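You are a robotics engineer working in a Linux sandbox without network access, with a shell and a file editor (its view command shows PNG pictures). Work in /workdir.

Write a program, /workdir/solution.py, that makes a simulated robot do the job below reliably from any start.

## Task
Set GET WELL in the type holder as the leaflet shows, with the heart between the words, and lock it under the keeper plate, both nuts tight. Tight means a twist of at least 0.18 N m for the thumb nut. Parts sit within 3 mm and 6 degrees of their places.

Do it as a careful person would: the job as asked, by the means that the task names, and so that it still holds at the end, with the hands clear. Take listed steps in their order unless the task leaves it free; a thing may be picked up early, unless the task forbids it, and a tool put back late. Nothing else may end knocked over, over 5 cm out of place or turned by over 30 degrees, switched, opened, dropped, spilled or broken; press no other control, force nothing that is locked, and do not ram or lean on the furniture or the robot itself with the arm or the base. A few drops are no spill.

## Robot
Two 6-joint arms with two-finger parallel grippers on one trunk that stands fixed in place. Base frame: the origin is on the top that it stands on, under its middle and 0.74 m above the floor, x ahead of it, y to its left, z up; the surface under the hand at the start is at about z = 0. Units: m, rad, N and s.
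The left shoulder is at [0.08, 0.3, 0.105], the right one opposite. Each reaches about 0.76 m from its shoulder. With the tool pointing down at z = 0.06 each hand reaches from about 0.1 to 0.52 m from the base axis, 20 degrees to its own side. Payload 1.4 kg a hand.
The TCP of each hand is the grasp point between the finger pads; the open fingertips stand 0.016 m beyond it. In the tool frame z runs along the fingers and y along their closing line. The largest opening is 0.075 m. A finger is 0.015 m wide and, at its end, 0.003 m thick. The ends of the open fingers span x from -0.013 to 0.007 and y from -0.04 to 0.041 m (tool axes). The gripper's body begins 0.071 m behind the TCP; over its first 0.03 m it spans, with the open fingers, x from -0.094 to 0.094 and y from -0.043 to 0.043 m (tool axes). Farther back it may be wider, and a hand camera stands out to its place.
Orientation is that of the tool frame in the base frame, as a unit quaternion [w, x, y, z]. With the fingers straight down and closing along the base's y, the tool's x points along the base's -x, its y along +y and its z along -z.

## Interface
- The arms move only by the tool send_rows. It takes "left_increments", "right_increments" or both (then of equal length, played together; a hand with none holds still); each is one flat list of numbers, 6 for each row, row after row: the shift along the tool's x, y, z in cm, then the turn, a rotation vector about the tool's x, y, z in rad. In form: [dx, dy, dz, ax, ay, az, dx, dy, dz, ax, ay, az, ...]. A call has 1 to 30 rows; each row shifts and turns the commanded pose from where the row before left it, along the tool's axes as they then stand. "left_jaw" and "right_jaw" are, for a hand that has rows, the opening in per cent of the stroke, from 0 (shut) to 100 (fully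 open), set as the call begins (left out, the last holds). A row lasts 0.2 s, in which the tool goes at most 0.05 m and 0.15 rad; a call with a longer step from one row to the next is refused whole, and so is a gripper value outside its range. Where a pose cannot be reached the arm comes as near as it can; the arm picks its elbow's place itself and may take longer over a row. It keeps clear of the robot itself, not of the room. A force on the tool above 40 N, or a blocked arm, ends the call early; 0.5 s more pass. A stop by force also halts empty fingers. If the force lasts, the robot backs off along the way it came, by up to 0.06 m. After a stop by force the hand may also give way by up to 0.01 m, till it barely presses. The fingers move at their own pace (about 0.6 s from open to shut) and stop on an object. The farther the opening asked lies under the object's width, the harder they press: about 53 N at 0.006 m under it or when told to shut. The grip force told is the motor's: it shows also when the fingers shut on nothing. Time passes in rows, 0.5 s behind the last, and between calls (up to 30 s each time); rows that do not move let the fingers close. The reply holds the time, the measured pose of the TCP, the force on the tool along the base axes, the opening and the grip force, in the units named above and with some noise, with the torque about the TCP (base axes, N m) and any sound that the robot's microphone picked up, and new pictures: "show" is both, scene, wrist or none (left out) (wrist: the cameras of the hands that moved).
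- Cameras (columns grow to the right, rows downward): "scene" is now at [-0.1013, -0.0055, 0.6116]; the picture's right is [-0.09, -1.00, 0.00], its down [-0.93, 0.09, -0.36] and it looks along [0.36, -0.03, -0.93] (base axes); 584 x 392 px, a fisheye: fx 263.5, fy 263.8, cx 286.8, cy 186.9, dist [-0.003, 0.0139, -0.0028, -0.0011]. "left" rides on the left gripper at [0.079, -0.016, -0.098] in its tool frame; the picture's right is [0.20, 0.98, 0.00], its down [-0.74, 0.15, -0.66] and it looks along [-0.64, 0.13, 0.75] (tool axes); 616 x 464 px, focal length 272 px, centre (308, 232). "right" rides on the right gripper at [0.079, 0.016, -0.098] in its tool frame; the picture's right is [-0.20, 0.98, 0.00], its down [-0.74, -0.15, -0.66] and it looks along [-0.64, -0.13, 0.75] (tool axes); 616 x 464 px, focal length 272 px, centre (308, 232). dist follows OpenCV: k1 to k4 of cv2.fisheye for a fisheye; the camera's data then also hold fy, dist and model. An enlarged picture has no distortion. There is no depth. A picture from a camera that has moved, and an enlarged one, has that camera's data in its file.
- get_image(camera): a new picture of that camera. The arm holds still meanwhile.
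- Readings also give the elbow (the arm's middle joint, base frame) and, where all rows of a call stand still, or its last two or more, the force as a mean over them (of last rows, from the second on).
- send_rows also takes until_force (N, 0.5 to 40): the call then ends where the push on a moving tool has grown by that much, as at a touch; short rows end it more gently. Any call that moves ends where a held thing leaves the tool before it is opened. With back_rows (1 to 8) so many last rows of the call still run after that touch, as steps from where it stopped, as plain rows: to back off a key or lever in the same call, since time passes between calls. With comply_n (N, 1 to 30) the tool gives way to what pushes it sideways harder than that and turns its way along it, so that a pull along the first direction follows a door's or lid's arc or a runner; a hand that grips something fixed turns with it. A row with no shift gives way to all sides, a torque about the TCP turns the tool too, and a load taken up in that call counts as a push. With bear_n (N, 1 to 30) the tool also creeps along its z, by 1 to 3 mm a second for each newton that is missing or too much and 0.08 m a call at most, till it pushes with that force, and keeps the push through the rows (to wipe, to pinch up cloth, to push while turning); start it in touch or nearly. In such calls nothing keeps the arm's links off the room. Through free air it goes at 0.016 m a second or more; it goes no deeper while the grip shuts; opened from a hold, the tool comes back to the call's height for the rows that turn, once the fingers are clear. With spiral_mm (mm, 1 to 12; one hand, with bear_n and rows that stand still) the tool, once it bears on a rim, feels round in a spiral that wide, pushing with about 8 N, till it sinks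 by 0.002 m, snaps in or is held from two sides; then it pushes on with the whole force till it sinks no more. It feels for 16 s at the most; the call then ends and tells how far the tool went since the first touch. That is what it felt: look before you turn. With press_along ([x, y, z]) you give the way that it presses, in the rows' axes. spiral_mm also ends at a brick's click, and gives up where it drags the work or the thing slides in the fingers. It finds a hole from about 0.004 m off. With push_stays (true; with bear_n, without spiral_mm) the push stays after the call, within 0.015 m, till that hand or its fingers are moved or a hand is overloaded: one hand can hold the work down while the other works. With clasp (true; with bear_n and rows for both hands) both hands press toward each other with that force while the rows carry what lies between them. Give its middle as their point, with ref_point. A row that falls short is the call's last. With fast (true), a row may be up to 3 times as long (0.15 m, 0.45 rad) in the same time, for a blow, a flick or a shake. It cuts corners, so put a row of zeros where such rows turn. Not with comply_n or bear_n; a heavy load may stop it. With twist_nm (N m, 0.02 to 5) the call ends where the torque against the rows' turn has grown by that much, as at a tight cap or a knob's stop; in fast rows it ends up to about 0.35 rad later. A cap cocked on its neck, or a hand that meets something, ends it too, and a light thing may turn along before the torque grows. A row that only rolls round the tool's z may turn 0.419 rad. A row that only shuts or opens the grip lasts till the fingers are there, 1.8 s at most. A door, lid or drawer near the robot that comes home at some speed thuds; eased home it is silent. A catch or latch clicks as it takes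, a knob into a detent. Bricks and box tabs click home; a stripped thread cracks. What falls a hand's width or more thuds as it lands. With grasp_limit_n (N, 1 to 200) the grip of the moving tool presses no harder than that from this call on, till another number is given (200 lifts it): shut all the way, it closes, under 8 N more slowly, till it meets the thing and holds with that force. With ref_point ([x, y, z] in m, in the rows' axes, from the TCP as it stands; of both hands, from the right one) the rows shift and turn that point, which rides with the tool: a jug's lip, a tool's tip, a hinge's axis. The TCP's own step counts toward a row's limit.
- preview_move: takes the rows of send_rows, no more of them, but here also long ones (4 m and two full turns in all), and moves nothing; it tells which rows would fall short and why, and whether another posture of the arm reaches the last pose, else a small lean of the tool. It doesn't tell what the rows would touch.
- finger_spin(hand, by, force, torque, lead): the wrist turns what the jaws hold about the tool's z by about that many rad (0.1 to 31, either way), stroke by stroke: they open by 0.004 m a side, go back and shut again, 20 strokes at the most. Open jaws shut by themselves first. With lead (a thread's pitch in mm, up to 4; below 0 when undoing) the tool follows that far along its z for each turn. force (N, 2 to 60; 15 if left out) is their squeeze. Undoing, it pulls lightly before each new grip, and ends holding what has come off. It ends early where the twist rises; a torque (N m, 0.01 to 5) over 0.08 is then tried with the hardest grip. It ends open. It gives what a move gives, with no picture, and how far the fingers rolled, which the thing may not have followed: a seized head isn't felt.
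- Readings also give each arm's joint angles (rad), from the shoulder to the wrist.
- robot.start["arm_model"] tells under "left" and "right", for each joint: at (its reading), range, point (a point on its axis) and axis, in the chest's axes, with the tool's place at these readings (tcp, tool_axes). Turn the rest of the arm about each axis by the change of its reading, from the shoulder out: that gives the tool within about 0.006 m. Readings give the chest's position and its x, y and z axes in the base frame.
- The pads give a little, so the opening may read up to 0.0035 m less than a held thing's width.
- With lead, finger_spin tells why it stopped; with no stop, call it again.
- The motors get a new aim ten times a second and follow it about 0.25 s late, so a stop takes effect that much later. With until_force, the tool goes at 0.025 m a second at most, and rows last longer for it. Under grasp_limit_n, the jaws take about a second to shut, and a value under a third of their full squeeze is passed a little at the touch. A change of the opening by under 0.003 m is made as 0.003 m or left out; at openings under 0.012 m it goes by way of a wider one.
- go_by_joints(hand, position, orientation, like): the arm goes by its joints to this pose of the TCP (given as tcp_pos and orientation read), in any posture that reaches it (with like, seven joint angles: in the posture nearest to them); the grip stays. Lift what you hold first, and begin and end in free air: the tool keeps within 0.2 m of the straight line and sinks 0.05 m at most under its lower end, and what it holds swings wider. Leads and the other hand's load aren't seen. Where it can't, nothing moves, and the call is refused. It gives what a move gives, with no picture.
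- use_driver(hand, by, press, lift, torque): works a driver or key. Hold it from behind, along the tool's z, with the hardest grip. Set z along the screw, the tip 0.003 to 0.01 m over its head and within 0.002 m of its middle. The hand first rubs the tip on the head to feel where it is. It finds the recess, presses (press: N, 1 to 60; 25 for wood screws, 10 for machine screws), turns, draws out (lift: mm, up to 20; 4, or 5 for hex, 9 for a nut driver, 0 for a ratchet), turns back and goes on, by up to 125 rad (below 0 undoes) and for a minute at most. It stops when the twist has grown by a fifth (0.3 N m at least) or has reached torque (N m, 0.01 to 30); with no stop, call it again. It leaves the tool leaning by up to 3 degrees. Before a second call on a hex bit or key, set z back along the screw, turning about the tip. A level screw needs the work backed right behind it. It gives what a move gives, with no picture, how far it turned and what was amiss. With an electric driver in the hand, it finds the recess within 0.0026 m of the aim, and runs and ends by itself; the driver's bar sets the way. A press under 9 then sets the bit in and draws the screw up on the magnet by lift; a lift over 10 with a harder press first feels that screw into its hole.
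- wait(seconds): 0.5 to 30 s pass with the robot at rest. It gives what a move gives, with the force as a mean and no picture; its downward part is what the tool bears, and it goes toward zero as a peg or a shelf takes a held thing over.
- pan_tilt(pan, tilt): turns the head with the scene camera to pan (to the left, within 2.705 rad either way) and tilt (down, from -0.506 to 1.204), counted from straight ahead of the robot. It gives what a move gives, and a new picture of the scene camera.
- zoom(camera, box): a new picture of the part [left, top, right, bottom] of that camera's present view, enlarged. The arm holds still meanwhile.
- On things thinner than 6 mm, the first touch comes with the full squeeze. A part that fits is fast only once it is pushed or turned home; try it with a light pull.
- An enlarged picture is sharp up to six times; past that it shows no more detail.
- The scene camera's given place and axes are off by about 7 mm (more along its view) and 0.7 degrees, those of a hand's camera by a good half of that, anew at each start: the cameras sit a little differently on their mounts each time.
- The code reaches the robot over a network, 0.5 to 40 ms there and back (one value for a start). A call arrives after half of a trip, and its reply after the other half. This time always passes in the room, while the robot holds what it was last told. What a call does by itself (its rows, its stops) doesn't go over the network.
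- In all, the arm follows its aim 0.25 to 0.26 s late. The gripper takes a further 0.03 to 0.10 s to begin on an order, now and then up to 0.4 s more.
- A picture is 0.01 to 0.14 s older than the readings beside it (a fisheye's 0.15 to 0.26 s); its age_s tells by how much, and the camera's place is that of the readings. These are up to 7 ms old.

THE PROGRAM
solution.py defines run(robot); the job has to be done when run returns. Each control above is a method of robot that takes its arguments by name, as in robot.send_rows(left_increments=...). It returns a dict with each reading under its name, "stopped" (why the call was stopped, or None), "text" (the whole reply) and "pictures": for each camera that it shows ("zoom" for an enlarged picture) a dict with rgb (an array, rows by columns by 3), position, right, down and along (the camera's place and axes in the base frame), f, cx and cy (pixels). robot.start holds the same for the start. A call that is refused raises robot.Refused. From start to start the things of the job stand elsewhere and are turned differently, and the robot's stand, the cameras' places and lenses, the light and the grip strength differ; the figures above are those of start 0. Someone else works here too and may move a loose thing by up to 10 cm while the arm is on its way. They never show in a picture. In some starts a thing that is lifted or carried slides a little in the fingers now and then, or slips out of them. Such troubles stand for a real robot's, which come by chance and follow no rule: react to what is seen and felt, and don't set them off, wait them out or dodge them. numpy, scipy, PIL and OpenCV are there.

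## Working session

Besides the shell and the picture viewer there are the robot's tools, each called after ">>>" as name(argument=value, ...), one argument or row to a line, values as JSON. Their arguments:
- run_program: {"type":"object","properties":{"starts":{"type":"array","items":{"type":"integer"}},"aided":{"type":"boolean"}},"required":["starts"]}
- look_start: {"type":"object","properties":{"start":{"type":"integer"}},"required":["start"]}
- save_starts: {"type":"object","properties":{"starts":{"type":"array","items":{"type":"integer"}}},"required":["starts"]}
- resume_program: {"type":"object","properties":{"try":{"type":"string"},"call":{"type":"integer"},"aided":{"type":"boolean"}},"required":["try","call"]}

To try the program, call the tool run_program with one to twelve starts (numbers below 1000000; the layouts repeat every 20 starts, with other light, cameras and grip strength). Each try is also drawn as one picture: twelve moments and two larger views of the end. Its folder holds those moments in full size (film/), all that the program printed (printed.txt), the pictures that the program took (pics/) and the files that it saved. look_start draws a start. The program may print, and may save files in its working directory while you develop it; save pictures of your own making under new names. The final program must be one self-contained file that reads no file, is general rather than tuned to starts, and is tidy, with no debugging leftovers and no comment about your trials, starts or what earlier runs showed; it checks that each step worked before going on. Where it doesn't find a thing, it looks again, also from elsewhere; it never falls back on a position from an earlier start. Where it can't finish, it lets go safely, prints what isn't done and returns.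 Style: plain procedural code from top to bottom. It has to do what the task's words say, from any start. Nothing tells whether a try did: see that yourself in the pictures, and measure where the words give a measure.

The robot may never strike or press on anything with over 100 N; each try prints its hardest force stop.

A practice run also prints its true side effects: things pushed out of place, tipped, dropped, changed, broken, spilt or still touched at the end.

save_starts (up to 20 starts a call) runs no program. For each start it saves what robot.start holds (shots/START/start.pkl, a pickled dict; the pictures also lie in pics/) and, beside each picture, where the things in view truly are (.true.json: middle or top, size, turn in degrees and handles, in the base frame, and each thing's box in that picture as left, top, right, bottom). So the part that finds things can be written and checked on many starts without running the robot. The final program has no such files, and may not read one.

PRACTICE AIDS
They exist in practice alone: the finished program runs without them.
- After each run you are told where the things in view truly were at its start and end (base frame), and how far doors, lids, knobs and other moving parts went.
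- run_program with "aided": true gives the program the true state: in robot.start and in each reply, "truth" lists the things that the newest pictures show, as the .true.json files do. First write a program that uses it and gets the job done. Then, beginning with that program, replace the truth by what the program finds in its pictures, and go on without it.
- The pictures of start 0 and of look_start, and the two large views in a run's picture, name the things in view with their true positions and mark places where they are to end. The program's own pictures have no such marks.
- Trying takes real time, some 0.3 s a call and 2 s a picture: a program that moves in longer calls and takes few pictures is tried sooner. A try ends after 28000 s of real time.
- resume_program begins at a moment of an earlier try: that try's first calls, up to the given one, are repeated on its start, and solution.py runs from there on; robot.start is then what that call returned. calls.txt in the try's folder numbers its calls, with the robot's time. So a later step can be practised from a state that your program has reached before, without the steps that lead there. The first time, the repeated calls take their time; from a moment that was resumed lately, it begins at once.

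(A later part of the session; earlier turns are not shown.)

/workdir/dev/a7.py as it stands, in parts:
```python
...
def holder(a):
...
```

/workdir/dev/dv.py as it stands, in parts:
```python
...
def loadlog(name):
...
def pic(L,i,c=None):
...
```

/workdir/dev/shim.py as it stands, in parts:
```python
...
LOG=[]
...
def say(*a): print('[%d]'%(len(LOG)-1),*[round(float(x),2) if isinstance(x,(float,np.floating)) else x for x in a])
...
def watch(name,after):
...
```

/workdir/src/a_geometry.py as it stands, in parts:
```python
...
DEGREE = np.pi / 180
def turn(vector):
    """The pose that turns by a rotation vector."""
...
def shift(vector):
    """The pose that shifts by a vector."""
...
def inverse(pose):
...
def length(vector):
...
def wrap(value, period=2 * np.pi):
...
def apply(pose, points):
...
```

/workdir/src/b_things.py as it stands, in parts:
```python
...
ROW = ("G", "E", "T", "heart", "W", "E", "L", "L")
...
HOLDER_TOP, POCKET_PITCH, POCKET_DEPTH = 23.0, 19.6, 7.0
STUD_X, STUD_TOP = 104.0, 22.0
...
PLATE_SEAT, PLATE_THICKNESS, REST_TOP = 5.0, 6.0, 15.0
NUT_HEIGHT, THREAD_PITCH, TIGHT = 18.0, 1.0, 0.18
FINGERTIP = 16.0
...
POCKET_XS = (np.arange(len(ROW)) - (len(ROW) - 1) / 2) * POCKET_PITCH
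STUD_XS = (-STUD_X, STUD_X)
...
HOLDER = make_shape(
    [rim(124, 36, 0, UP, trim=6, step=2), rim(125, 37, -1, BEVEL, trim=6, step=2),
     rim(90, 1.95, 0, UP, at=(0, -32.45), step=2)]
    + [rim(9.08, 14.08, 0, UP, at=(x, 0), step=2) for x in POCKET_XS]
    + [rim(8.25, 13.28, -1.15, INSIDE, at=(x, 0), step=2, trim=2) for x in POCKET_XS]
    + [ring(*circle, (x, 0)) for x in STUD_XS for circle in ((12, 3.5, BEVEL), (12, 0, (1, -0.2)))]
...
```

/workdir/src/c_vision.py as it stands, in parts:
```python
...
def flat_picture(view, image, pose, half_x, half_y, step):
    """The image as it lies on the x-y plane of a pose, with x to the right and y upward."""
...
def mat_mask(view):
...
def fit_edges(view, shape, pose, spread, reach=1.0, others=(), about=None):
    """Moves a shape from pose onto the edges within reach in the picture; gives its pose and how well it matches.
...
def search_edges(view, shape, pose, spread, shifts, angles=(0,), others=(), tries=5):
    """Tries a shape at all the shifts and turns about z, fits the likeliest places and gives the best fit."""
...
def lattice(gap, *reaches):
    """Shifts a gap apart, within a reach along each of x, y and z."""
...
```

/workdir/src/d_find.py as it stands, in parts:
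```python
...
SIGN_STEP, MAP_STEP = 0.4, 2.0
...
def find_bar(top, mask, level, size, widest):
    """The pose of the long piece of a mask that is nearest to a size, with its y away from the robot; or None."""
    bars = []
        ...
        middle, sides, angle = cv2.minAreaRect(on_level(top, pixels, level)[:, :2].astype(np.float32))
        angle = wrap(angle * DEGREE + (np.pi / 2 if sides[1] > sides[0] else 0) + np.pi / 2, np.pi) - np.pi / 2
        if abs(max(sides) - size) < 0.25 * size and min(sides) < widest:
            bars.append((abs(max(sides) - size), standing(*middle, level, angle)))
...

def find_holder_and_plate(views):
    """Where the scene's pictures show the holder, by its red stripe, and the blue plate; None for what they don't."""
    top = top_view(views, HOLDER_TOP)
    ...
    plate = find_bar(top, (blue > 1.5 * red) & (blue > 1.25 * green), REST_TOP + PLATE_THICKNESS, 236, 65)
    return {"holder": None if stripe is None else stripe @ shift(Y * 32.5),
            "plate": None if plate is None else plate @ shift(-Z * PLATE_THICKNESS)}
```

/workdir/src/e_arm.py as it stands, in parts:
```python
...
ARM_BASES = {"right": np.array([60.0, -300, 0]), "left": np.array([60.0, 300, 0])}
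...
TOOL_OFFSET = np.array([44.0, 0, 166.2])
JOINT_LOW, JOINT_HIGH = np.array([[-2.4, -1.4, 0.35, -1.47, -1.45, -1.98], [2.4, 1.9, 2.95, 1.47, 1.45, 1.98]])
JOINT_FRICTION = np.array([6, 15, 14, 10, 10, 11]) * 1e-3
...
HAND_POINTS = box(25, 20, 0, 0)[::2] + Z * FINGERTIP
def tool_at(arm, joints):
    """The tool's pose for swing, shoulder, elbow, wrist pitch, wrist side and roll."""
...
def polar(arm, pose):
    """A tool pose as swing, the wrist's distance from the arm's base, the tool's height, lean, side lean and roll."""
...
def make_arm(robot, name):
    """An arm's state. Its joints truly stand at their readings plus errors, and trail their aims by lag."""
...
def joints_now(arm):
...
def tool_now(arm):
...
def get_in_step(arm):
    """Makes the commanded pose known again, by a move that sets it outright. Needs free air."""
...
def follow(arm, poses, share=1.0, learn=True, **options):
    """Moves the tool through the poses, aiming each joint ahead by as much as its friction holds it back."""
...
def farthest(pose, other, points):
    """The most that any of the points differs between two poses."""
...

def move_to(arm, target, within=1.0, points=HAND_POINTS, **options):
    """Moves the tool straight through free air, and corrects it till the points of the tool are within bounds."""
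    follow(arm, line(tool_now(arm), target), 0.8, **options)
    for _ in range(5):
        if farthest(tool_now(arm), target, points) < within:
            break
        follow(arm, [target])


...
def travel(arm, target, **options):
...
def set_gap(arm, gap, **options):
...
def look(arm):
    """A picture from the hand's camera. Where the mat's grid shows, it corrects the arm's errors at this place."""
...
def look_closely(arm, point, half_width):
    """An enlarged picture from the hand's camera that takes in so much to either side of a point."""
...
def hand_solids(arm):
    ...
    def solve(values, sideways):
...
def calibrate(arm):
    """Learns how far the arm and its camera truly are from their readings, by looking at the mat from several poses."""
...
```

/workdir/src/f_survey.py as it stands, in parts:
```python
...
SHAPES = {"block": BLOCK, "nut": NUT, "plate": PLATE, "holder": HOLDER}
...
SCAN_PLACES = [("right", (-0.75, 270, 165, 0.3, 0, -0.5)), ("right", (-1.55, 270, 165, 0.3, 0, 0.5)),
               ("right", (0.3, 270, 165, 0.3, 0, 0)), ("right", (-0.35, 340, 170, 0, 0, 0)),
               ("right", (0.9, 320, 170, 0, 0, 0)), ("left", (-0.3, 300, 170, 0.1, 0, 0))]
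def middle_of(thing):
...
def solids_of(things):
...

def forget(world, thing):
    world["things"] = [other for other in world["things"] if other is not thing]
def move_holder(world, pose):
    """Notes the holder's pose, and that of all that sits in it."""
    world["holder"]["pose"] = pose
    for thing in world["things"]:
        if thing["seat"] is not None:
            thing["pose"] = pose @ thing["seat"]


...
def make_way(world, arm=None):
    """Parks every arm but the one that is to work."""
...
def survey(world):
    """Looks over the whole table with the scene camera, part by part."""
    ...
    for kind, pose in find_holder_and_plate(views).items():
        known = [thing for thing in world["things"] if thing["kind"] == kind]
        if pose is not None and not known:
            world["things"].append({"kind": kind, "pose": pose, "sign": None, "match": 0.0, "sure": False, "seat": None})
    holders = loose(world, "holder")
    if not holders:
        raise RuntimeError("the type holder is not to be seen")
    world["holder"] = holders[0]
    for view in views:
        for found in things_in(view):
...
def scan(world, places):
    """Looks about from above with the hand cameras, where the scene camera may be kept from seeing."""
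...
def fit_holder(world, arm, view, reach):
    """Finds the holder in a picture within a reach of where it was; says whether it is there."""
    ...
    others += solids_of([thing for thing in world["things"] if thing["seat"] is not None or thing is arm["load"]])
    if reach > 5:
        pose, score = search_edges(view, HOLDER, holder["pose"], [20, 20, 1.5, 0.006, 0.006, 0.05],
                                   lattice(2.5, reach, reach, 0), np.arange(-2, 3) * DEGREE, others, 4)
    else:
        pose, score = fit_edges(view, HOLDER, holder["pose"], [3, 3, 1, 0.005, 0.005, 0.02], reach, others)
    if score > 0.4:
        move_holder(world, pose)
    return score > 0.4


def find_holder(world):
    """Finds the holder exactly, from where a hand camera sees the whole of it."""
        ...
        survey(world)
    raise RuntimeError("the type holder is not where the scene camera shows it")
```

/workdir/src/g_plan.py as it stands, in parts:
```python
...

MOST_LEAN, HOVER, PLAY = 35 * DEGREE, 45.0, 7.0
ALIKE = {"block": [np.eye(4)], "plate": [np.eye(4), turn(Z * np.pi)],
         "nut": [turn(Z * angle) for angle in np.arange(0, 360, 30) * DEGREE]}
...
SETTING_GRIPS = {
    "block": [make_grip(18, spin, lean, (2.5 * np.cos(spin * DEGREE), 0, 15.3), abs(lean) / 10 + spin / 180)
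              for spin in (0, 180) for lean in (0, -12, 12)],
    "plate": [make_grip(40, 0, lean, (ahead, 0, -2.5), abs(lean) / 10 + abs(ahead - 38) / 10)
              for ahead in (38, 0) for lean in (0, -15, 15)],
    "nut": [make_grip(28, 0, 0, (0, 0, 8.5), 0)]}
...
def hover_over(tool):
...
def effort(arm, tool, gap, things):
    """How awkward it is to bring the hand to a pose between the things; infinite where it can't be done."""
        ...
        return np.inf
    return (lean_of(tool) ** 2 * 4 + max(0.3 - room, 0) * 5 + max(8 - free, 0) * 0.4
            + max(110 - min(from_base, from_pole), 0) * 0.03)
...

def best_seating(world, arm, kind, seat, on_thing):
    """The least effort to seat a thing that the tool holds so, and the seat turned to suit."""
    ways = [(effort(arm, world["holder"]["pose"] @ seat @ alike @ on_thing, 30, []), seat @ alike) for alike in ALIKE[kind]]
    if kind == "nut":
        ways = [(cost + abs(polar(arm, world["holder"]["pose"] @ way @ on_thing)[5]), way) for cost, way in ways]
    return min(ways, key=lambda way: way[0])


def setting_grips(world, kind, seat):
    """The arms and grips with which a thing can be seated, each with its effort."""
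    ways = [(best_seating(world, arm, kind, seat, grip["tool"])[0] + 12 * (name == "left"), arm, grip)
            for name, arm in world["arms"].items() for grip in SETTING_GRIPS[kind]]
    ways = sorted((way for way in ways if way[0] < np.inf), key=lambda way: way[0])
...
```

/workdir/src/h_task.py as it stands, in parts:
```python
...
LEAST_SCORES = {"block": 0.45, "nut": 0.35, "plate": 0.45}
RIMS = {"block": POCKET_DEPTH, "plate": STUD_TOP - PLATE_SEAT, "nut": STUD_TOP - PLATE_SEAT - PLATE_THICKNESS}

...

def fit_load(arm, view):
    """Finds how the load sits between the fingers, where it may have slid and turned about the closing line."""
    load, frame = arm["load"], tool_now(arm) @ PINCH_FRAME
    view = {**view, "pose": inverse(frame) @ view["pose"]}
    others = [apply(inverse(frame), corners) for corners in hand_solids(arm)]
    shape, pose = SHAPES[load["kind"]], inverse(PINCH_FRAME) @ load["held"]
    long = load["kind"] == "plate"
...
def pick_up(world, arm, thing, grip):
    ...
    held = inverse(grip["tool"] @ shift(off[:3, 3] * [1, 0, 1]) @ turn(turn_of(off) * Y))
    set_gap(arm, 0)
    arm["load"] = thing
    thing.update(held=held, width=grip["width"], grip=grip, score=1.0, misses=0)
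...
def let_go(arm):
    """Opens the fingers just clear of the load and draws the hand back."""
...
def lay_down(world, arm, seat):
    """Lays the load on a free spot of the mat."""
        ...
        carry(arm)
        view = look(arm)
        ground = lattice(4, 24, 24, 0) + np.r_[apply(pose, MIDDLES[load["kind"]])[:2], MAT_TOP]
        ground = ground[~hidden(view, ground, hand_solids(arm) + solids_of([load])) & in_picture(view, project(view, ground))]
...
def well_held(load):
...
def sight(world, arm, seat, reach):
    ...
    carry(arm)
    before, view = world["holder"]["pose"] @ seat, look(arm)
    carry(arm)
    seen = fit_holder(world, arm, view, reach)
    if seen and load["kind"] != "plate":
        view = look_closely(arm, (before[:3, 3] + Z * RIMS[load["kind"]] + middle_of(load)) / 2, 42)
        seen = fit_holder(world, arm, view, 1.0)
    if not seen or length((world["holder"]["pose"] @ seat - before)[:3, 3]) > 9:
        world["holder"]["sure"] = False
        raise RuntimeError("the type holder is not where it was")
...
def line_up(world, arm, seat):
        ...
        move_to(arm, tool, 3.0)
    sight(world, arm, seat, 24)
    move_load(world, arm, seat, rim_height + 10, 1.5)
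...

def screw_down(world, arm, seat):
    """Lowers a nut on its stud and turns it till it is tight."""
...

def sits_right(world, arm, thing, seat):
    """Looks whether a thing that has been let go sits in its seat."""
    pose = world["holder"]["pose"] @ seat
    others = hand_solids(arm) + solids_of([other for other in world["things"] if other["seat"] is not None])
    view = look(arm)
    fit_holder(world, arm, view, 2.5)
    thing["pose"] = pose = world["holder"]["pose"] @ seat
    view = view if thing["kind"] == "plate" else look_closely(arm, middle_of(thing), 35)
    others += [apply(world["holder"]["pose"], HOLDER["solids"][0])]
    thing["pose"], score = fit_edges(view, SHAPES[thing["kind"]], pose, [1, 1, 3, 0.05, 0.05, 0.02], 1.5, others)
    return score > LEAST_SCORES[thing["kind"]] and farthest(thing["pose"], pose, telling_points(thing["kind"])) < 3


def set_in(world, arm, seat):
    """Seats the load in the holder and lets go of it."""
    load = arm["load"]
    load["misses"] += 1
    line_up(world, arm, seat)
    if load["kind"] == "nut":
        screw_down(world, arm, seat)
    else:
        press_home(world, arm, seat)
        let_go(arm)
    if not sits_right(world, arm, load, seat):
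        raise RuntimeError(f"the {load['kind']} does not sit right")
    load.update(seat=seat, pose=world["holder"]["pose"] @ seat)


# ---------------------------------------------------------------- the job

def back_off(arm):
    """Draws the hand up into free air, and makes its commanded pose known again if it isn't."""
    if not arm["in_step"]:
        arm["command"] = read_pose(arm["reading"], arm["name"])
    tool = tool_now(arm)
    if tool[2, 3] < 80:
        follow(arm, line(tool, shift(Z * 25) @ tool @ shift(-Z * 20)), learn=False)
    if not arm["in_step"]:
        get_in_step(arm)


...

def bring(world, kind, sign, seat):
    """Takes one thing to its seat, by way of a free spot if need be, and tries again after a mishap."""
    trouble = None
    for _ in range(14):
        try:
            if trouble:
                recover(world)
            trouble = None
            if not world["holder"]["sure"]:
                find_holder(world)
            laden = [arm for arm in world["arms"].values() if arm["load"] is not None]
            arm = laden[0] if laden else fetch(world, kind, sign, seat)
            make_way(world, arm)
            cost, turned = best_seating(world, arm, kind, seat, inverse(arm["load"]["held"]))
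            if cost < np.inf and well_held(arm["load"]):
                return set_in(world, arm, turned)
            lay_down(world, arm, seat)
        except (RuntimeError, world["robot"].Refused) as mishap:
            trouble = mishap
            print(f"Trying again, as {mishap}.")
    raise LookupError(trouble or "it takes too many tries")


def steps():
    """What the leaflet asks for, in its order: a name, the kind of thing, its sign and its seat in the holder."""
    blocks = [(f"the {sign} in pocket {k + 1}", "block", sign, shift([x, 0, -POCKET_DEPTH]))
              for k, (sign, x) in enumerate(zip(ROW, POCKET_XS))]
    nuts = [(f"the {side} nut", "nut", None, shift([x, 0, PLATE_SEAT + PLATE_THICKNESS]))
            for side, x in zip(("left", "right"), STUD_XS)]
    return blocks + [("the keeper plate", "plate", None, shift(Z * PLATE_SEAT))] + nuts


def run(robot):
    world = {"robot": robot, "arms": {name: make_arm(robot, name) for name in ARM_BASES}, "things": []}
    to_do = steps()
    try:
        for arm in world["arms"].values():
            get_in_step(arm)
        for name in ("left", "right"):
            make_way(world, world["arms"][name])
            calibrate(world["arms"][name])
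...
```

```bash
cd /workdir && nproc; python - <<'EOF'
import sys;sys.path.insert(0,'dev')
from dv import *
L=loadlog('013_start3')
print({l for n,k,r in L if isinstance(r,dict) for l in r['text'].split('\n') if not l.startswith(('left_','right_','chest','head','time','right joints'))})
print(L[140][2].keys())
EOF
grep -v '^$' runs/010_start3/printed.txt | cut -c1-200 | grep -v '^left_\|^right_\|^chest\|^head\|^time' | head -60
```

```text
2
{'taken', '4.11 times; it has an f, cx and cy of its own', '4.04 times; it has an f, cx and cy of its own', '4.14 times; it has an f, cx and cy of its own', 'stopped in row 3 (right hand): the torque grew by the amount asked; the commanded pose is now the measured one', '4.07 times; it has an f, cx and cy of its own', '2.99 times; it has an f, cx and cy of its own', '4.18 times; it has an f, cx and cy of its own'}
dict_keys(['stopped', 'text', 'time', 'left_tcp_pos', 'left_orientation', 'left_force', 'left_mean force', 'left_ft_torque', 'left_finger_gap', 'left_gripper_force', 'left_joint angles', 'left_elbow', 'right_tcp_pos', 'right_orientation', 'right_force', 'right_mean force', 'right_ft_torque', 'right_finger_gap', 'right_gripper_force', 'right_joint angles', 'right_elbow', "right joints allow a turn about the tool's z of", 'chest position', 'chest axes', 'head pan, tilt', 'pictures'])
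[19] calibrated left [  0.    -4.54  19.87  55.06 -13.17 -13.46] [ 77.84 -15.85 -92.38] grid (1.9 18.9 0.0 yaw -0.4 tilt 0.0) 7
[36] calibrated right [  0.    -3.88   3.69 -23.33  -1.72 -20.12] [  82.21   23.5  -102.82] grid (25.6 20.3 0.0 yaw 0.2 tilt 0.0) 7
[48] things ['holder 0.00 [ 313 -132]', 'plate 0.00 [ 430 -131]', 'heart 0.97 [ 274 -489]', 'L 0.95 [ 486 -397]', 'nut 0.00 [ 409 -403]', 'W 0.88 [ 487 -323]', 'C 0.96 [ 332 -334]', 'G 0.95 [463  71]'
[52] things ['holder 0.00 [ 313 -132]', 'plate 0.00 [ 430 -131]', 'heart 0.97 [ 274 -489]', 'L 0.95 [ 486 -397]', 'nut 0.00 [ 402 -398]!', 'W 0.88 [ 487 -323]', 'C 0.96 [ 332 -334]', 'G 0.95 [463  71]
[54] things ['holder 0.00 [ 313 -132]', 'plate 0.00 [ 430 -131]', 'heart 0.97 [ 274 -489]', 'L 0.95 [ 486 -397]', 'nut 0.00 [ 402 -398]!', 'W 0.88 [ 487 -323]', 'C 0.96 [ 332 -334]', 'G 0.95 [463  71]
[57] holder (311.9 -129.6 22.9 yaw -89.9 tilt 0.2) h0.84
[58] grip block:G (462.6 70.7 5.5 yaw -129.5 tilt 0.2) right w 18 relay lean 22 previews 1
[61]  found True block:G (461.7 72.0 6.1 yaw -129.5 tilt 0.1) m 2.15 0.81 b0.33
[80]  picked 19 gap 17.0 held off [-0.7  0.1 -0.2] [-0.  -0.6 -0.2] b0.84 b0.49 b0.74 b0.76 b0.75 b0.75 b0.65 b0.60 b0.54 b0.51 b0.61 b0.76
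[81]  spot (295.0 -381.0 5.0 yaw 119.8 tilt 0.1)
[92]   pressed 2 [-0.9 -0.1  2.4  0.1  0.1  0.1] [0.3, 1.1, 2.0]
[94]  laid 14
[95] grip block:G (294.0 -381.1 6.0 yaw 119.9 tilt 0.0) right w 18 set lean 0 previews 1
[98]  found True block:G (294.6 -381.6 6.0 yaw 119.8 tilt 0.2) m 2.25 0.90 b0.27
[107]  picked 9 gap 17.0 held off [-0.6  0.1 -0.3] [-0.1 -0.4 -0. ] b0.86 b0.88 b0.92
Trying again, as the type holder is not where it was.
[110] recovered h0.76 h0.68 h0.68 h0.77 h0.77 h0.81
[112] holder (311.1 -128.7 23.0 yaw -89.9 tilt 0.1) h0.84
[115]   sight [ -2.5  -0.5 -34.2] max 2.6 held off [-0.6  0.1 -0.3] [-0.1 -0.5  0.1] (310.9 -128.9 23.3 yaw -89.9 tilt 0.1) h0.81 h0.92 b0.93 F [0.4, -0.3, 0.2]
[119]   sight [ -0.5  -0.4 -16.9] max 0.6 held off [-0.6  0.1 -0.3] [-0.1 -0.4  0. ] (311.0 -128.7 23.2 yaw -89.9 tilt 0.1) h0.81 h0.91 b0.90 F [0.9, 0.3, 0.7]
[126]   sight [ 1.   0.6 -9.1] max 1.2 held off [-0.6  0.1 -0.3] [-0.2 -0.4  0. ] (311.1 -128.7 23.2 yaw -89.9 tilt 0.1) h0.82 h0.89 b0.90 F [0.5, 0.1, -1.3]
[129]   sight [ 0.9  0.8 -9.2] max 1.2 held off [-0.6  0.1 -0.3] [-0.1 -0.4  0.1] (311.1 -128.6 23.2 yaw -89.9 tilt 0.1) h0.82 h0.90 b0.92 F [1.2, 0.9, -0.8]
[135]   sight [-0.2  0.3 -9.3] max 0.3 held off [-0.6  0.1 -0.3] [-0.1 -0.4  0.1] (310.9 -128.8 23.0 yaw -89.9 tilt 0.1) h0.82 h0.89 b0.91 F [-0.8, -0.5, -0.6]
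[140]   pressed 5 [-0.   0.4  1.8  0.3 -0.  -0.1] [0.4, -0.5, 2.9]
[142]   sight [-0.8  0.2  0.1] max 0.8 held off [-0.7  0.  -0.1] [-0.2 -0.7 -0.1] (311.1 -128.6 23.2 yaw -89.9 tilt 0.1) h0.82 h0.86 b0.86 F [0.4, -0.5, 2.9]
[146]  sits True [ 0.   0.1 -0.5 -0.  -0.   0.1] h0.80 b0.82
[147] grip block:E (367.9 91.6 4.8 yaw 0.2 tilt 0.8) right w 16 relay lean 19 previews 1
[150]  found True block:E (368.5 94.3 6.2 yaw -0.6 tilt 0.3) m 2.16 0.82 b0.35
[170]  picked 20 gap 15.4 held off [-0.   0.2 -0.1] [-0.   0.4 -0.1] b0.77 b0.75 b0.75 b0.75 b0.71 b0.51 b0.69 b0.63 b0.52 b0.75 b0.48 b0.75
[171]  spot (278.9 -428.8 5.3 yaw -150.1 tilt 1.1)
[179]   pressed 3 [-1.1  0.   2.   0.1  0.   0.1] [0.6, -1.1, 0.3]
[181]  laid 11
[182] grip block:E (169.1 -463.1 0.2 yaw -8.0 tilt 0.1) right w 16 relay lean 0 previews 1
[185]  found True block:E (169.0 -462.6 0.6 yaw -8.1 tilt 0.4) m 2.21 0.90 b0.30
[194]  picked 9 gap 15.4 held off [-0.5  0.1  1. ] [-0.   0.2 -0.2] b0.82 b0.85 b0.90
[195]  spot (279.0 -349.0 5.1 yaw 119.8 tilt 0.2)
[202]   pressed 3 [ 0.1  0.8  2.2  0.  -0.2  0.2] [0.8, -0.5, 3.1]
[204]  laid 10
[205] grip block:E (279.2 -348.2 6.0 yaw 120.0 tilt 0.0) right w 18 set lean 0 previews 1
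[208]  found True block:E (279.3 -347.2 6.2 yaw 120.0 tilt 0.0) m 2.26 0.91 b0.32
[218]  picked 10 gap 17.0 held off [-0.2  0.2  0. ] [-0.1 -0.1  0.2] b0.84 b0.89 b0.92
[221]   sight [ -1.1   0.6 -34.1] max 1.4 held off [-0.3  0.2  0.2] [ 0.1 -0.2  0.4] (310.9 -128.9 23.3 yaw -89.9 tilt 0.1) h0.83 h0.90 b0.91 F [0.0, 0.0, -0.6]
[224]   sight [  0.3   1.1 -16.5] max 1.2 held off [-0.1  0.2 -0.1] [-0.  -0.2  0.3] (310.7 -129.0 23.2 yaw -89.9 tilt 0.1) h0.82 h0.88 b0.89 F [-0.2, 0.8, 0.1]
[227]   sight [ 0.2  0.9 -9.8] max 1.0 held off [-0.2  0.1  0. ] [-0.2 -0.2  0.2] (310.8 -128.9 23.1 yaw -89.9 tilt 0.1) h0.82 h0.87 b0.88 F [-0.1, 0.2, -0.1]
[232]   pressed 5 [-0.   0.2  2.5 -0.1 -0.1  0.1] [-0.1, -0.1, 2.6]
[234]   sight [-0.7  0.3 -0.4] max 0.8 held off [-0.7 -0.1  0.9] [-0.4 -0.5 -0.1] (311.1 -128.6 23.1 yaw -89.9 tilt 0.1) h0.83 h0.87 b0.72 F [-0.1, -0.1, 2.6]
[238]  sits True [-0.3  0.1 -0.3 -0.1 -0.2  0.1] h0.80 b0.83
[241] grip block:T (424.8 209.1 6.2 yaw -116.6 tilt 0.3) left w 16 relay lean 8 previews 3
[244]  found True block:T (405.9 207.3 6.0 yaw -117.2 tilt 0.1) m 2.28 0.94 b0.30
[245] grip block:T (405.9 207.3 6.0 yaw -117.2 tilt 0.1) left w 16 relay lean 8 previews 1
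[248]  found True block:T (406.0 207.5 6.1 yaw -117.3 tilt 0.2) m 2.17 0.91 b0.26
[262]  picked 14 gap 15.4 held off [-0.1  0.   1.1] [ 0.  -0.1  0.1] b0.81 b0.72 b0.86
[263]  spot (246.9 115.1 5.1 yaw -119.9 tilt 0.6)
[270]   pressed 3 [ 0.4 -0.4  3.   0.1 -0.2 -0.1] [1.0, 0.2, 0.4]
[272]  laid 10
[275] grip block:T (247.4 114.7 6.0 yaw -120.0 tilt 0.0) right w 18 set lean 12 previews 3
[279]  found True block:T (270.3 117.7 6.2 yaw -119.4 tilt 0.1) m 2.25 0.89 b0.42
[280] grip block:T (270.3 117.7 6.2 yaw -119.4 tilt 0.1) right w 18 set lean 12 previews 1
[283]  found True block:T (270.5 117.8 6.2 yaw -119.4 tilt 0.1) m 2.25 0.85 b0.27
[297]  picked 14 gap 17.0 held off [ 0.1  0.2 -1.5] [ 0.2 -0.1  0.2] b0.87 b0.89 b0.88
```

```bash
cd /workdir && cat > dev/a25.py <<'EOF'
from dv import *
L=loadlog('010_start3')
ims=[]
for i in (109,):
    print(L[i][0]);
idx=[i for i in range(105,116) if L[i][0]=='get_image'];print(idx)
for i in idx[:2]: ims.append(cv2.cvtColor(pic(L,i)['rgb'],cv2.COLOR_RGB2BGR))
cv2.imwrite('/tmp/a.png',np.hstack(ims))
EOF
cd dev && python a25.py; cat a24.py
```

```text
get_image
[109, 112, 114]
from dv import *
import time
def fake_world(s):
    st=pickle.load(open(f'/workdir/shots/{s}/start.pkl','rb'))
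    class R: start=st
    w={'robot':R,'arms':{n:make_arm(R,n) for n in ARM_BASES},'things':[]}
    for t in truth0(s):
        n=t['name'];c=1e3*np.array(t['centre']);y=(t.get('yaw') or 0)*DEGREE
        if 'block' in n: p=standing(*c[:2],c[2]-12.5,y);k='block';sg=n.split()[-2].upper() if 'letter' in n else 'heart'
        elif 'nut' in n: p=standing(*c[:2],6,y);k='nut';sg=None
        elif n=='keeper plate': p=standing(*c[:2],15,y);k='plate';sg=None
        elif 'holder' in n: p=standing(*c[:2],23,wrap(y+np.pi/2,np.pi)-np.pi/2);k='holder';sg=None
        else: continue
        if (t.get('tilt') or 0)>80: p=standing(*c[:2],8,y)@turn(Y*np.pi/2)@shift(-Z*12);sg=None
        w['things'].append(dict(kind=k,pose=p,sign=sg,match=1,sure=True,seat=None,merit=2))
    w['holder']=loose(w,'holder')[0];pl=loose(w,'plate')[0]['pose'][:3,3]
    w['spots']=[np.array([x,y,6.]) for x in np.arange(pl[0]-235+42,520,16) for y in np.arange(pl[1]-348,pl[1]+348,16)]
    return w
if __name__=='__main__':
  clear_of_itself=lambda a,p:True
  import dv;dv.clear_of_itself=lambda a,p:True;dv.make_way=lambda w,a=None:None
  for s in range(20):
    w=fake_world(s);out=[];t0=time.time()
    for name,kind,sign,seat in steps():
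        c=candidates(w,kind,sign,seat)
        if not c: continue
        t=c[0];o=str(sign or kind)+':'
        try:
            for k in range(4):
                arm,g=choose_grip(w,t,seat);st=any(g is x for x in SETTING_GRIPS[kind]);o+='%s%d/%d'%(arm['name'][0],g['width'],lean_of(t['pose']@g['tool'])/DEGREE)
                if st: break
                arm['load']=t;t.update(held=inverse(g['tool']),width=g['width']);p=choose_spot(w,arm,seat);arm['load']=None;t['pose']=settled(p);t['sign']=sign;o+='>(%d,%d)'%tuple(p[:2,3])
        except RuntimeError as e: o+=' FAIL '+str(e)
        t['seat']=seat;t['pose']=w['holder']['pose']@seat;out.append(o)
    print(s,' '.join(out),'%.0fs'%(time.time()-t0))
```

View /tmp/a.png

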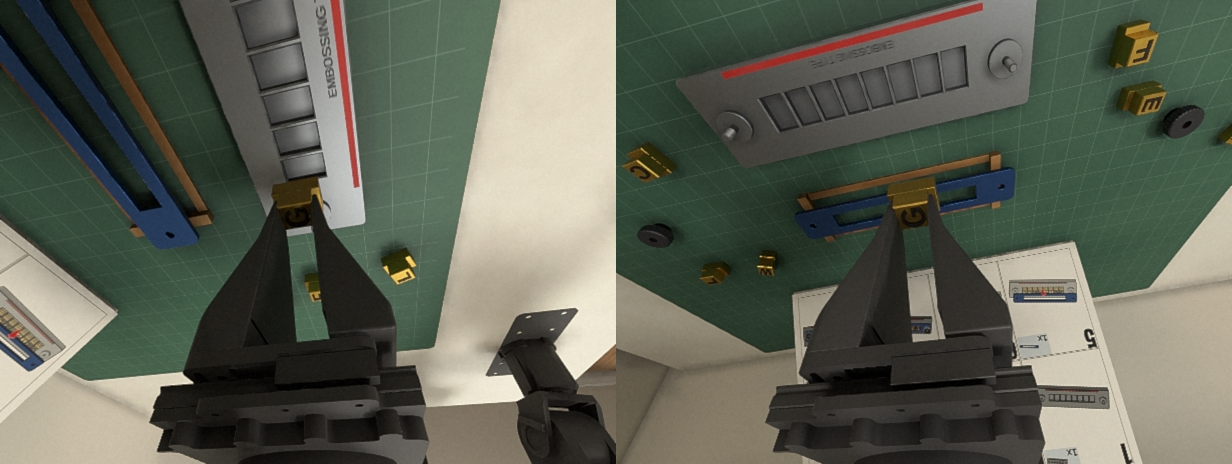

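```bash
cd /workdir && python - <<'EOF'
import re
def sub(f,a,b):
    s=open('src/'+f).read();assert s.count(a)==1,(f,a,s.count(a));open('src/'+f,'w').write(s.replace(a,b))
# holder side
sub('d_find.py','''    return {"holder": None if stripe is None else stripe @ shift(Y * 32.5),
            "plate": None if plate is None else plate @ shift(-Z * PLATE_THICKNESS)}
''','''    found = {} if plate is None else {"plate": plate @ shift(-Z * PLATE_THICKNESS)}
    if stripe is not None:
        mat, sides = mat_mask(top).astype(np.float32), [stripe @ turn(Z * angle) @ shift(Y * 32.5) for angle in (0, np.pi)]
        found["holder"] = min(sides, key=lambda side: flat_picture(top, mat, side, 110, 14, MAP_STEP).mean())
    return found
''')
sub('d_find.py','''by its red stripe, and the blue plate; None for what they don't."""''','''by its red stripe, and the blue plate, as far as they show them."""''')
sub('d_find.py','''"""The pose of the long piece of a mask that is nearest to a size, with its y away from the robot; or None."""''','''"""The pose of the long piece of a mask that is nearest to a size, or None."""''')
sub('d_find.py','''        angle = wrap(angle * DEGREE + (np.pi / 2 if sides[1] > sides[0] else 0) + np.pi / 2, np.pi) - np.pi / 2
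''','''        angle = angle * DEGREE + (np.pi / 2 if sides[1] > sides[0] else 0)
''')
# survey / holder
sub('f_survey.py','''        known = [thing for thing in world["things"] if thing["kind"] == kind]
        if pose is not None and not known:
''','''        if not any(thing["kind"] == kind for thing in world["things"]):
''')
sub('f_survey.py','''        raise RuntimeError("the type holder is not to be seen")
    world["holder"] = holders[0]
''','''        raise LookupError("the type holder is not to be seen")
    world["holder"] = holders[0]
    move_holder(world, holders[0]["pose"])
''')
sub('f_survey.py','''    if reach > 5:
        pose, score = search_edges(view, HOLDER, holder["pose"], [20, 20, 1.5, 0.006, 0.006, 0.05],
                                   lattice(2.5, reach, reach, 0), np.arange(-2, 3) * DEGREE, others, 4)
    else:
        pose, score = fit_edges(view, HOLDER, holder["pose"], [3, 3, 1, 0.005, 0.005, 0.02], reach, others)
    if score > 0.4:
        move_holder(world, pose)
    return score > 0.4
''','''    spread = [3, 3, 1, 0.005, 0.005, 0.02]
    if reach > 5:
        pose, score = search_edges(view, HOLDER, holder["pose"], [20, 20, 1.5, 0.006, 0.006, 0.05],
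                                   lattice(2.5, reach, reach, 0), np.arange(-2, 3) * DEGREE, others, 4)
        pockets_off = [pose @ shift(X * count * POCKET_PITCH) for count in (-2, -1, 1, 2)]
        rival = max(fit_edges(view, HOLDER, other, spread, 1.5, others)[1] for other in pockets_off)
    else:
        (pose, score), rival = fit_edges(view, HOLDER, holder["pose"], spread, reach, others), 0
    seen = score > max(0.5, rival - 0.05)
    if seen:
        move_holder(world, pose)
    return seen
''')
sub('f_survey.py','''    raise RuntimeError("the type holder is not where the scene camera shows it")''','''    raise LookupError("the type holder is not where the scene camera shows it")''')
# arm
sub('e_arm.py','[[-2.4, -1.4, 0.35,','[[-2.4, -1.4, 0.52,')
sub('e_arm.py','''    for _ in range(5):
        if farthest(tool_now(arm), target, points) < within:
            break
        follow(arm, [target])
''','''    for _ in range(4):
        if farthest(tool_now(arm), target, points) < within:
            break
        follow(arm, [least_correction(arm, target, points)])
''')
sub('e_arm.py','''def move_to(arm,''','''def least_correction(arm, target, points):
    """The tool's pose after the smallest turn of the joints that brings its points about to their target."""
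    joints = joints_now(arm) + arm["errors"]
    here = apply(tool_at(arm, joints), points).ravel()
    slopes = np.array([apply(tool_at(arm, joints + step), points).ravel() - here for step in 1e-4 * np.eye(6)]) / 1e-4
    damping = len(points) * np.diag([25.0, 25, 25, 12, 12, 4]) ** 2
    return tool_at(arm, joints + np.linalg.solve(slopes @ slopes.T + damping, slopes @ (apply(target, points).ravel() - here)))


def move_to(arm,''')
# plan
sub('g_plan.py','''              for spin in (0, 180) for lean in (0, -12, 12)],''','''              for spin, lean in ((0, 0), (0, -12), (180, 0), (180, -12), (180, 12))],''')
sub('g_plan.py','max(0.3 - room, 0) * 5','max(0.3 - room, 0) * 8')
sub('g_plan.py','''def best_seating(world, arm, kind, seat, on_thing):
    """The least effort to seat a thing that the tool holds so, and the seat turned to suit."""
    ways = [(effort(arm, world["holder"]["pose"] @ seat @ alike @ on_thing, 30, []), seat @ alike) for alike in ALIKE[kind]]
    if kind == "nut":
        ways = [(cost + abs(polar(arm, world["holder"]["pose"] @ way @ on_thing)[5]), way) for cost, way in ways]
    return min(ways, key=lambda way: way[0])
''','''def rolled_to(world, arm, seat, on_nut, roll):
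    """A nut's seat, turned about the stud till the wrist that holds the nut so stands at a roll."""
    for _ in range(6):
        seat = seat @ turn(Z * wrap(roll - polar(arm, world["holder"]["pose"] @ seat @ on_nut)[5]))
    return seat


def stroke(world, arm, seat, on_nut, rolls):
    """The tool's poses that turn a nut on its stud through the wrist's rolls."""
    return [world["holder"]["pose"] @ rolled_to(world, arm, seat, on_nut, roll) @ on_nut for roll in rolls]


def best_seating(world, arm, kind, seat, on_thing):
    """The least effort to seat a thing that the tool holds so, and the seat turned to suit."""
    if kind == "nut":
        tools = stroke(world, arm, seat, on_thing, np.linspace(-SWEEP, SWEEP, 7))
        return max(effort(arm, tool, 30, []) for tool in tools), rolled_to(world, arm, seat, on_thing, 0.6)
    ways = [(effort(arm, world["holder"]["pose"] @ seat @ alike @ on_thing, 30, []), seat @ alike) for alike in ALIKE[kind]]
    return min(ways, key=lambda way: way[0])
''')
sub('g_plan.py','MOST_LEAN, HOVER, PLAY = 35 * DEGREE, 45.0, 7.0','MOST_LEAN, HOVER, PLAY, SWEEP = 35 * DEGREE, 45.0, 7.0, 1.75')
sub('g_plan.py','''    ways = [(best_seating(world, arm, kind, seat, grip["tool"])[0] + 12 * (name == "left"), arm, grip)
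''','''    ways = [(best_seating(world, arm, kind, seat, grip["tool"])[0] + 12 * (name == "left" and kind != "nut"), arm, grip)
''')
sub('b_things.py','NUT_HEIGHT, THREAD_PITCH, TIGHT = 18.0, 1.0, 0.18','NUT_HEIGHT, NUT_SEAT, NUT_TRAVEL = 18.0, PLATE_SEAT + PLATE_THICKNESS, 5.0')
# task
sub('h_task.py','"nut": STUD_TOP - PLATE_SEAT - PLATE_THICKNESS}','"nut": STUD_TOP - NUT_SEAT - NUT_TRAVEL}\nLIGHT_GRIP, FULL_GRIP = 13, 200')
sub('h_task.py','''def fit_load(arm, view):''','''def fit_load(arm, view, others=()):''')
sub('h_task.py','''for corners in hand_solids(arm)]
    shape, pose''','''for corners in [*hand_solids(arm), *others]]
    shape, pose''')
sub('h_task.py','''    set_gap(arm, 0)
    arm["load"] = thing''','''    set_gap(arm, 0, grasp_limit_n=FULL_GRIP)
    arm["load"] = thing''')
sub('h_task.py','''    before, view = world["holder"]["pose"] @ seat, look(arm)
''','''    view = look(arm)
''')
sub('h_task.py','''        view = look_closely(arm, (before[:3, 3] + Z * RIMS[load["kind"]] + middle_of(load)) / 2, 42)
''','''        view = look_closely(arm, (apply(world["holder"]["pose"] @ seat, Z * RIMS[load["kind"]]) + middle_of(load)) / 2, 42)
''')
sub('h_task.py','''    if not seen or length((world["holder"]["pose"] @ seat - before)[:3, 3]) > 9:
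''','''    if not seen:
''')
sub('h_task.py','''    fit_load(arm, view)
    points''','''    fit_load(arm, view, holder_solids(world))
    points''')
sub('h_task.py','sight(world, arm, seat, 24)','sight(world, arm, seat, 8)')
sub('f_survey.py','''def forget(''','''def seated(world):
    return [thing for thing in world["things"] if thing["seat"] is not None]


def holder_solids(world, but=None):
    """The holder's body and all that sits in it."""
    return solids_of([world["holder"]])[:1] + solids_of([thing for thing in seated(world) if thing is not but])


def forget(''')
sub('f_survey.py','''    for thing in world["things"]:
        if thing["seat"] is not None:
            thing["pose"] = pose @ thing["seat"]
''','''    for thing in seated(world):
        thing["pose"] = pose @ thing["seat"]
''')
s=open('src/h_task.py').read()
a=s.index('def screw_down');b=s.index('# ---------------------------------------------------------------- the job')
s=s[:a]+'''def sits_right(world, arm, thing, seat):
    """Looks whether a thing that has been let go sits in its seat."""
    view = look(arm)
    fit_holder(world, arm, view, 2.5)
    thing["pose"] = pose = world["holder"]["pose"] @ seat
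    view = view if thing["kind"] == "plate" else look_closely(arm, middle_of(thing), 35)
    spread = [1, 1, 3, 0.05, 0.05, 1e-3 if thing["kind"] == "nut" else 0.02]
    others = hand_solids(arm) + holder_solids(world, thing)
    thing["pose"], score = fit_edges(view, SHAPES[thing["kind"]], pose, spread, 1.5, others)
    return score > LEAST_SCORES[thing["kind"]] and farthest(thing["pose"], pose, telling_points(thing["kind"])) < 3


def set_in(world, arm, seat):
    """Seats the load in the holder and lets go of it; a nut gets its first turn on the thread."""
    load = arm["load"]
    load["misses"] += 1
    line_up(world, arm, seat)
    press_home(world, arm, seat)
    if load["kind"] == "nut":
        turn_nut(world, arm, seat, inverse(load["held"]))
    let_go(arm)
    if not sits_right(world, arm, load, seat):
        raise RuntimeError(f"the {load['kind']} does not sit right")
    load.update(seat=seat, pose=world["holder"]["pose"] @ seat, tight=False)


# ---------------------------------------------------------------- tightening a nut

ON_NUT = SETTING_GRIPS["nut"][0]["tool"]
SNUG_TWIST, FULL_TWIST = 0.16, 0.37  # N m as read, with the wrist's friction


def twist_now(arm):
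    return arm["reading"][arm["name"] + "_ft_torque"][2]


def rolls_to(arm, end, step):
    start = polar(arm, tool_now(arm))[5]
    return np.linspace(start, end, int(abs(end - start) / step) + 2)[1:]


def turn_nut(world, arm, seat, on_nut):
    """Turns a nut clockwise as far as the wrist goes, bearing on it lightly; says whether it has become stiff."""
    try:
        follow(arm, stroke(world, arm, seat @ shift(-Z * 1.5), on_nut, rolls_to(arm, -SWEEP, 0.115)),
               learn=False, twist_nm=0.22)
    except RuntimeError as stop:
        if "torque" not in str(stop):
            raise
        return True
    return twist_now(arm) > SNUG_TWIST


def draw_tight(world, arm, seat):
    """Turns a snug nut on in small steps; says whether its twist has reached the full measure."""
    twists = [0.0]
    for tool in stroke(world, arm, seat, ON_NUT, rolls_to(arm, -SWEEP, 0.04)[:25]):
        follow(arm, [tool], learn=False, rest=2)
        twists.append(twist_now(arm))
        if np.mean(twists[-2:]) > FULL_TWIST:
            return True
    return False


def tighten(world, nut):
    """Runs a nut down its stud with a light grip that slips when it is snug, then draws it tight with a firm one."""
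    _, arm, grip = setting_grips(world, "nut", nut["seat"])[0]
    make_way(world, arm)
    wide, snug = grip["width"] + 2 * PLAY, False
    travel(arm, hover_over(*stroke(world, arm, nut["seat"], ON_NUT, [SWEEP])), gap=wide)
    for _ in range(24):
        if not sits_right(world, arm, nut, nut["seat"]):
            world["holder"]["sure"] = False
            raise RuntimeError("the nut is not to be seen on its stud")
        nut["seat"][2, 3] = apply(inverse(world["holder"]["pose"]), nut["pose"][:3, 3])[2]
        snug = snug and nut["seat"][2, 3] < NUT_SEAT + 1.5
        move_to(arm, *stroke(world, arm, nut["seat"], ON_NUT, [SWEEP]), 1.8)
        if abs(set_gap(arm, 0, grasp_limit_n=FULL_GRIP if snug else LIGHT_GRIP) - grip["width"] + 1.5) > 4:
            set_gap(arm, wide)
            raise RuntimeError("the fingers have missed the nut")
        nut["tight"] = snug and draw_tight(world, arm, nut["seat"])
        snug = snug or turn_nut(world, arm, nut["seat"], ON_NUT)
        set_gap(arm, wide)
        if nut["tight"]:
            return back_off(arm)
        if not arm["in_step"]:
            get_in_step(arm)
        follow(arm, stroke(world, arm, nut["seat"] @ shift(Z * 1.5), ON_NUT, rolls_to(arm, SWEEP, 0.115)), learn=False)
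    raise LookupError("the nut does not get tight")


'''+s[b:]
a=s.index('def bring(')
s=s[:a]+'''def bring(world, kind, sign, seat):
    """Takes a thing to its seat, or to a free spot from where it can be seated."""
    laden = [arm for arm in world["arms"].values() if arm["load"] is not None]
    arm = laden[0] if laden else fetch(world, kind, sign, seat)
    make_way(world, arm)
    cost, turned = best_seating(world, arm, kind, seat, inverse(arm["load"]["held"]))
    if cost < np.inf and well_held(arm["load"]):
        set_in(world, arm, turned)
    else:
        lay_down(world, arm, seat)


def steps():
    """What the leaflet asks for, in its order: a name, the kind of thing, its sign and its seat in the holder."""
    blocks = [(f"the {sign} in pocket {k + 1}", "block", sign, shift([x, 0, -POCKET_DEPTH]))
              for k, (sign, x) in enumerate(zip(ROW, POCKET_XS))]
    nuts = [(f"the {side} nut", "nut", None, shift([x, 0, NUT_SEAT + NUT_TRAVEL]))
            for side, x in zip(("left", "right"), STUD_XS)]
    return blocks + [("the keeper plate", "plate", None, shift(Z * PLATE_SEAT))] + nuts


def sitting(world, kind, seat):
    """The thing that has been set in a seat, or None."""
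    return next((thing for thing in seated(world) if thing["kind"] == kind and abs(thing["seat"][0, 3] - seat[0, 3]) < 1), None)


def steps_left(world):
    things = [(step, sitting(world, step[1], step[3])) for step in steps()]
    return [step for step, thing in things if thing is None or (thing["kind"] == "nut" and not thing["tight"])]


def work(world):
    """Does the steps in their order, and tries again after a mishap."""
    tries, trouble = {}, None
    while steps_left(world):
        name, kind, sign, seat = steps_left(world)[0]
        tries[name] = tries.get(name, 0) + 1
        if tries[name] > 16:
            raise LookupError(f"{name} takes too many tries")
        try:
            if trouble:
                recover(world)
            trouble = None
            if not world["holder"]["sure"]:
                find_holder(world)
            if sitting(world, kind, seat):
                tighten(world, sitting(world, kind, seat))
            else:
                bring(world, kind, sign, seat)
        except (RuntimeError, world["robot"].Refused) as mishap:
            trouble = mishap
            print(f"Trying {name} again, as {mishap}.")


def run(robot):
    world = {"robot": robot, "arms": {name: make_arm(robot, name) for name in ARM_BASES}, "things": []}
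    try:
        for arm in world["arms"].values():
            get_in_step(arm)
        for name in ("left", "right"):
            make_way(world, world["arms"][name])
            calibrate(world["arms"][name])
        survey(world)
        scan(world, SCAN_PLACES[:2])
        work(world)
        print("GET WELL is set, with the heart between the words, and both nuts are tight.")
    except (LookupError, RuntimeError, robot.Refused) as trouble:
        print(f"Not done: {', '.join(step[0] for step in steps_left(world))}; {trouble}.")
    make_way(world)
'''
open('src/h_task.py','w').write(s)
sub('h_task.py','''    load.update(seat=seat, pose=world["holder"]["pose"] @ seat, tight=False)''','''    load.update(seat=seat.copy(), pose=world["holder"]["pose"] @ seat, tight=False)''')
s=open('dev/a24.py').read()
s=s.replace("wrap(y+np.pi/2,np.pi)-np.pi/2);k='holder'","y);k='holder'").replace("t['seat']=seat;t['pose']","o+=' T'+setting_grips(w,kind,seat)[0][1]['name'][0] if kind=='nut' else '';t['seat']=seat;t['pose']")
open('dev/a24.py','w').write(s)
EOF
cat >> dev/w1.py <<'EOF'
watch('turn_nut',lambda r,n,w,a,s,o:say('  turn',r,'h %.1f'%(s[2,3]-11),'T',a['reading'][a['name']+'_ft_torque'],'gf',a['reading'][a['name']+'_gripper_force'],'roll %.2f'%polar(a,tool_now(a))[5]))
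watch('draw_tight',lambda r,n,w,a,s:say('  tight',r,n,'h %.1f'%(s[2,3]-11),[e[2][a['name']+'_ft_torque'][2] for e in LOG[-n:]]))
MV=[]
watch('move_to',lambda r,n,a,t,within=1.0,points=HAND_POINTS,**k:(MV.append(n),say('   move_to off',n,'%.1f/%.1f'%(farthest(tool_now(a),t,points),within),'elbow %.2f'%joints_now(a)[2]) if farthest(tool_now(a),t,points)>within+1 else 0))
EOF
cd dev && python a24.py 2>&1 | cut -c1-260
```

```text
0 G:r16/19>(232,-61)r18/0 E:r18/22>(232,-110)r18/0 T:r16/18>(232,-61)r18/0 W:r18/10>(343,-382)r18/0 E:r16/18>(312,-446)r18/0 L:r18/0 L:r18/33>(232,-62)r18/0 plate:r40/0 nut:r28/32>(231,-62)r28/0 Tr nut:r28/0 Tr 7s
1 G:r18/21>(353,-333)r18/0 E:r16/30>(225,-61)r18/0 T:r16/30>(225,-61)r18/0 W:r18/10>(353,-301)r18/0 E:r18/10>(320,-429)r18/0 L:r18/12 L:r18/22>(353,-349)r18/0 plate:r40/0 nut:r28/21>(225,-60)r28/0 Tr nut:r28/0 Tr 7s
2 G:r18/12 E:r18/21>(231,-59)r18/0 T:l18/0>(232,84)r18/11 heart:r18/0>(328,-412)r18/0 W:r18/32>(344,-236)r18/0 E:r16/10>(328,-347)r18/0 L:r18/0 L:l18/11>(231,-27)r18/0 plate:r40/0 nut:l28/0 Tl nut:r28/0 Tr 6s
3 G:r18/22>(231,-61)r18/0 E:r16/18>(232,-61)r18/0 T:l16/8>(232,-45)r18/0 W:r18/0 E:r18/0 L:r18/0 L:r18/11 plate:r40/0 nut:r28/32>(231,-62)r28/0 Tr nut:r28/0 Tr 5s
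4 G:l16/0>(232,1)r18/0 E:l18/10>(231,2)r18/0 T:r18/21>(232,-110)r18/0 W:r18/0 E:r18/0 L:r18/32>(231,-141)r18/0 plate:r40/0 nut:r28/32>(231,-62)r28/0 Tr nut:r28/0 Tr 5s
5 G:r18/10>(231,-81)r18/0 E:r18/0 T:r16/30>(232,-82)r18/0 heart:r18/11 W:r18/0 E:r18/0 L:r18/0 L:r18/0 plate:r40/0 nut:r28/21>(232,-65)r28/0 Tr nut:r28/0 Tr 4s
6 G:r18/0 E:r18/11 T:r18/0 W:r18/0 L:r18/21>(344,-370)r18/0 L:r18/0 plate:r40/0 nut:r28/0 Tr nut:r28/21>(232,-49)r28/0 Tr 3s
7 G:r18/21>(229,-67)r18/0 E:r18/10>(228,-67)r18/0 T:r18/21>(229,-67)r18/0 heart:r18/0 W:r18/0 E:r18/0 L:r16/30>(229,-68)r18/0 plate:r40/0 nut:r28/32>(228,-68)r28/0 Tr nut:r28/0 Tr 6s
8 G:r16/30>(232,-62)r18/0 E:r16/8>(311,-445)r18/0 T:r18/0 heart:r26/34>(341,-385)r18/0 W:r18/11 L:r18/11 plate:r40/0 nut:r28/32>(247,-78)r28/0 Tr nut:r28/0 Tr 4s
9 G:l18/10>(214,-96)r18/0 E:r18/0 T:l16/0>(215,-1)r18/0 heart:r18/0 W:r18/11 E:r16/30>(215,-49)r18/0 L:l18/10>(214,-80)r18/0 L:r18/0>(343,-369)r18/0 plate:r40/0 nut:r28/0 Tr nut:l28/0 Tl 6s
10 G:r18/0 E:r18/11 T:r18/11 W:r18/0 E:r18/32>(340,-360)r18/0 L:r18/0 L:r16/30>(308,-153)r18/0 plate:r40/0 nut:r28/22>(308,-153)r28/0 Tr nut:r28/0 Tr 4s
11 G:r18/12 E:r18/11 T:r18/0 heart:r16/0>(232,-530)r18/0 W:r18/0 L:r18/0 L:r16/0>(232,-66)r18/0 plate:r40/0 nut:r28/21>(232,-65)r28/0 Tr nut:r28/0 Tr 4s
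12 G:r18/11 E:r16/18>(214,-51)r18/0 T:r18/0 heart:r18/0 W:r18/11 E:r18/0 L:r18/0 L:r18/0 plate:r40/0 nut:r28/0 Tr 2s
13 G:r18/21>(232,-108)r18/0 E:l18/10>(231,-43)r18/0 T:r18/11 heart:r18/0 W:r18/0 L:r16/33>(311,-428)r18/0 L:l18/0>(232,36)r18/0 plate:r40/0 nut:l28/0 Tl nut:r28/0 Tr 4s
14 G:r18/21>(211,-54)r18/0 E:r16/18>(211,-54)r18/0 T:r16/30>(211,-55)r18/0 heart:r18/0 W:r18/0 E:r18/0 L:r18/0 L:r18/0 plate:r40/0 nut:r28/21>(211,-54)r28/0 Tr nut:r28/0 Tr 5s
15 G:r18/10>(213,-95)r18/0 E:r18/12 T:r16/18>(214,-47)r18/0 heart:r18/0 W:r16/18>(358,-288)r18/0 E:r18/0 L:r16/30>(214,-48)r18/0 L:r18/0 plate:r40/0 nut:r28/21>(214,-47)r28/0 Tr nut:r28/0 Tr 6s
16 G:r18/33>(327,-382)r18/0 E:l16/0>(232,-14)r18/0 T:r16/18>(232,-61)r18/0 heart:r18/11>(327,-414)r18/0 W:r18/0 L:r18/11>(344,-238)r18/0 L:r18/10>(311,-446)r18/0 plate:r40/0 nut:r28/0 Tr nut:r28/22>(232,-61)r28/0 Tr 7s
17 G:r18/10>(231,-61)r18/0 E:r16/30>(232,-62)r18/0 T:r18/11 heart:r16/0>(312,-446)r18/0 W:r18/12 E:r18/32>(343,-398)r18/0 L:r18/0 L:r18/0 plate:r40/0 nut:r28/21>(232,-61)r28/0 Tr nut:r28/0 Tr 5s
18 G:l18/0>(230,87)r18/11 E:r16/30>(230,-57)r18/11 T:r16/30>(230,-57)r18/0 heart:r16/0>(342,-361)r18/0 W:r18/11>(342,-360)r18/0 L:r18/0 L:l18/10>(229,-24)r18/0 plate:r40/0 nut:l28/0 Tl nut:r28/0 Tr 6s
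19 G:r16/30>(232,-62)r18/0 E:l18/10>(231,2)r18/0 T:r16/30>(232,-62)r18/0 W:r18/10>(343,-382)r18/0 E:r18/0 L:r18/0 L:l18/10>(231,-61)r18/0 plate:r40/0 nut:r28/32>(231,-62)r28/0 Tr nut:r28/0 Tr 6s
```

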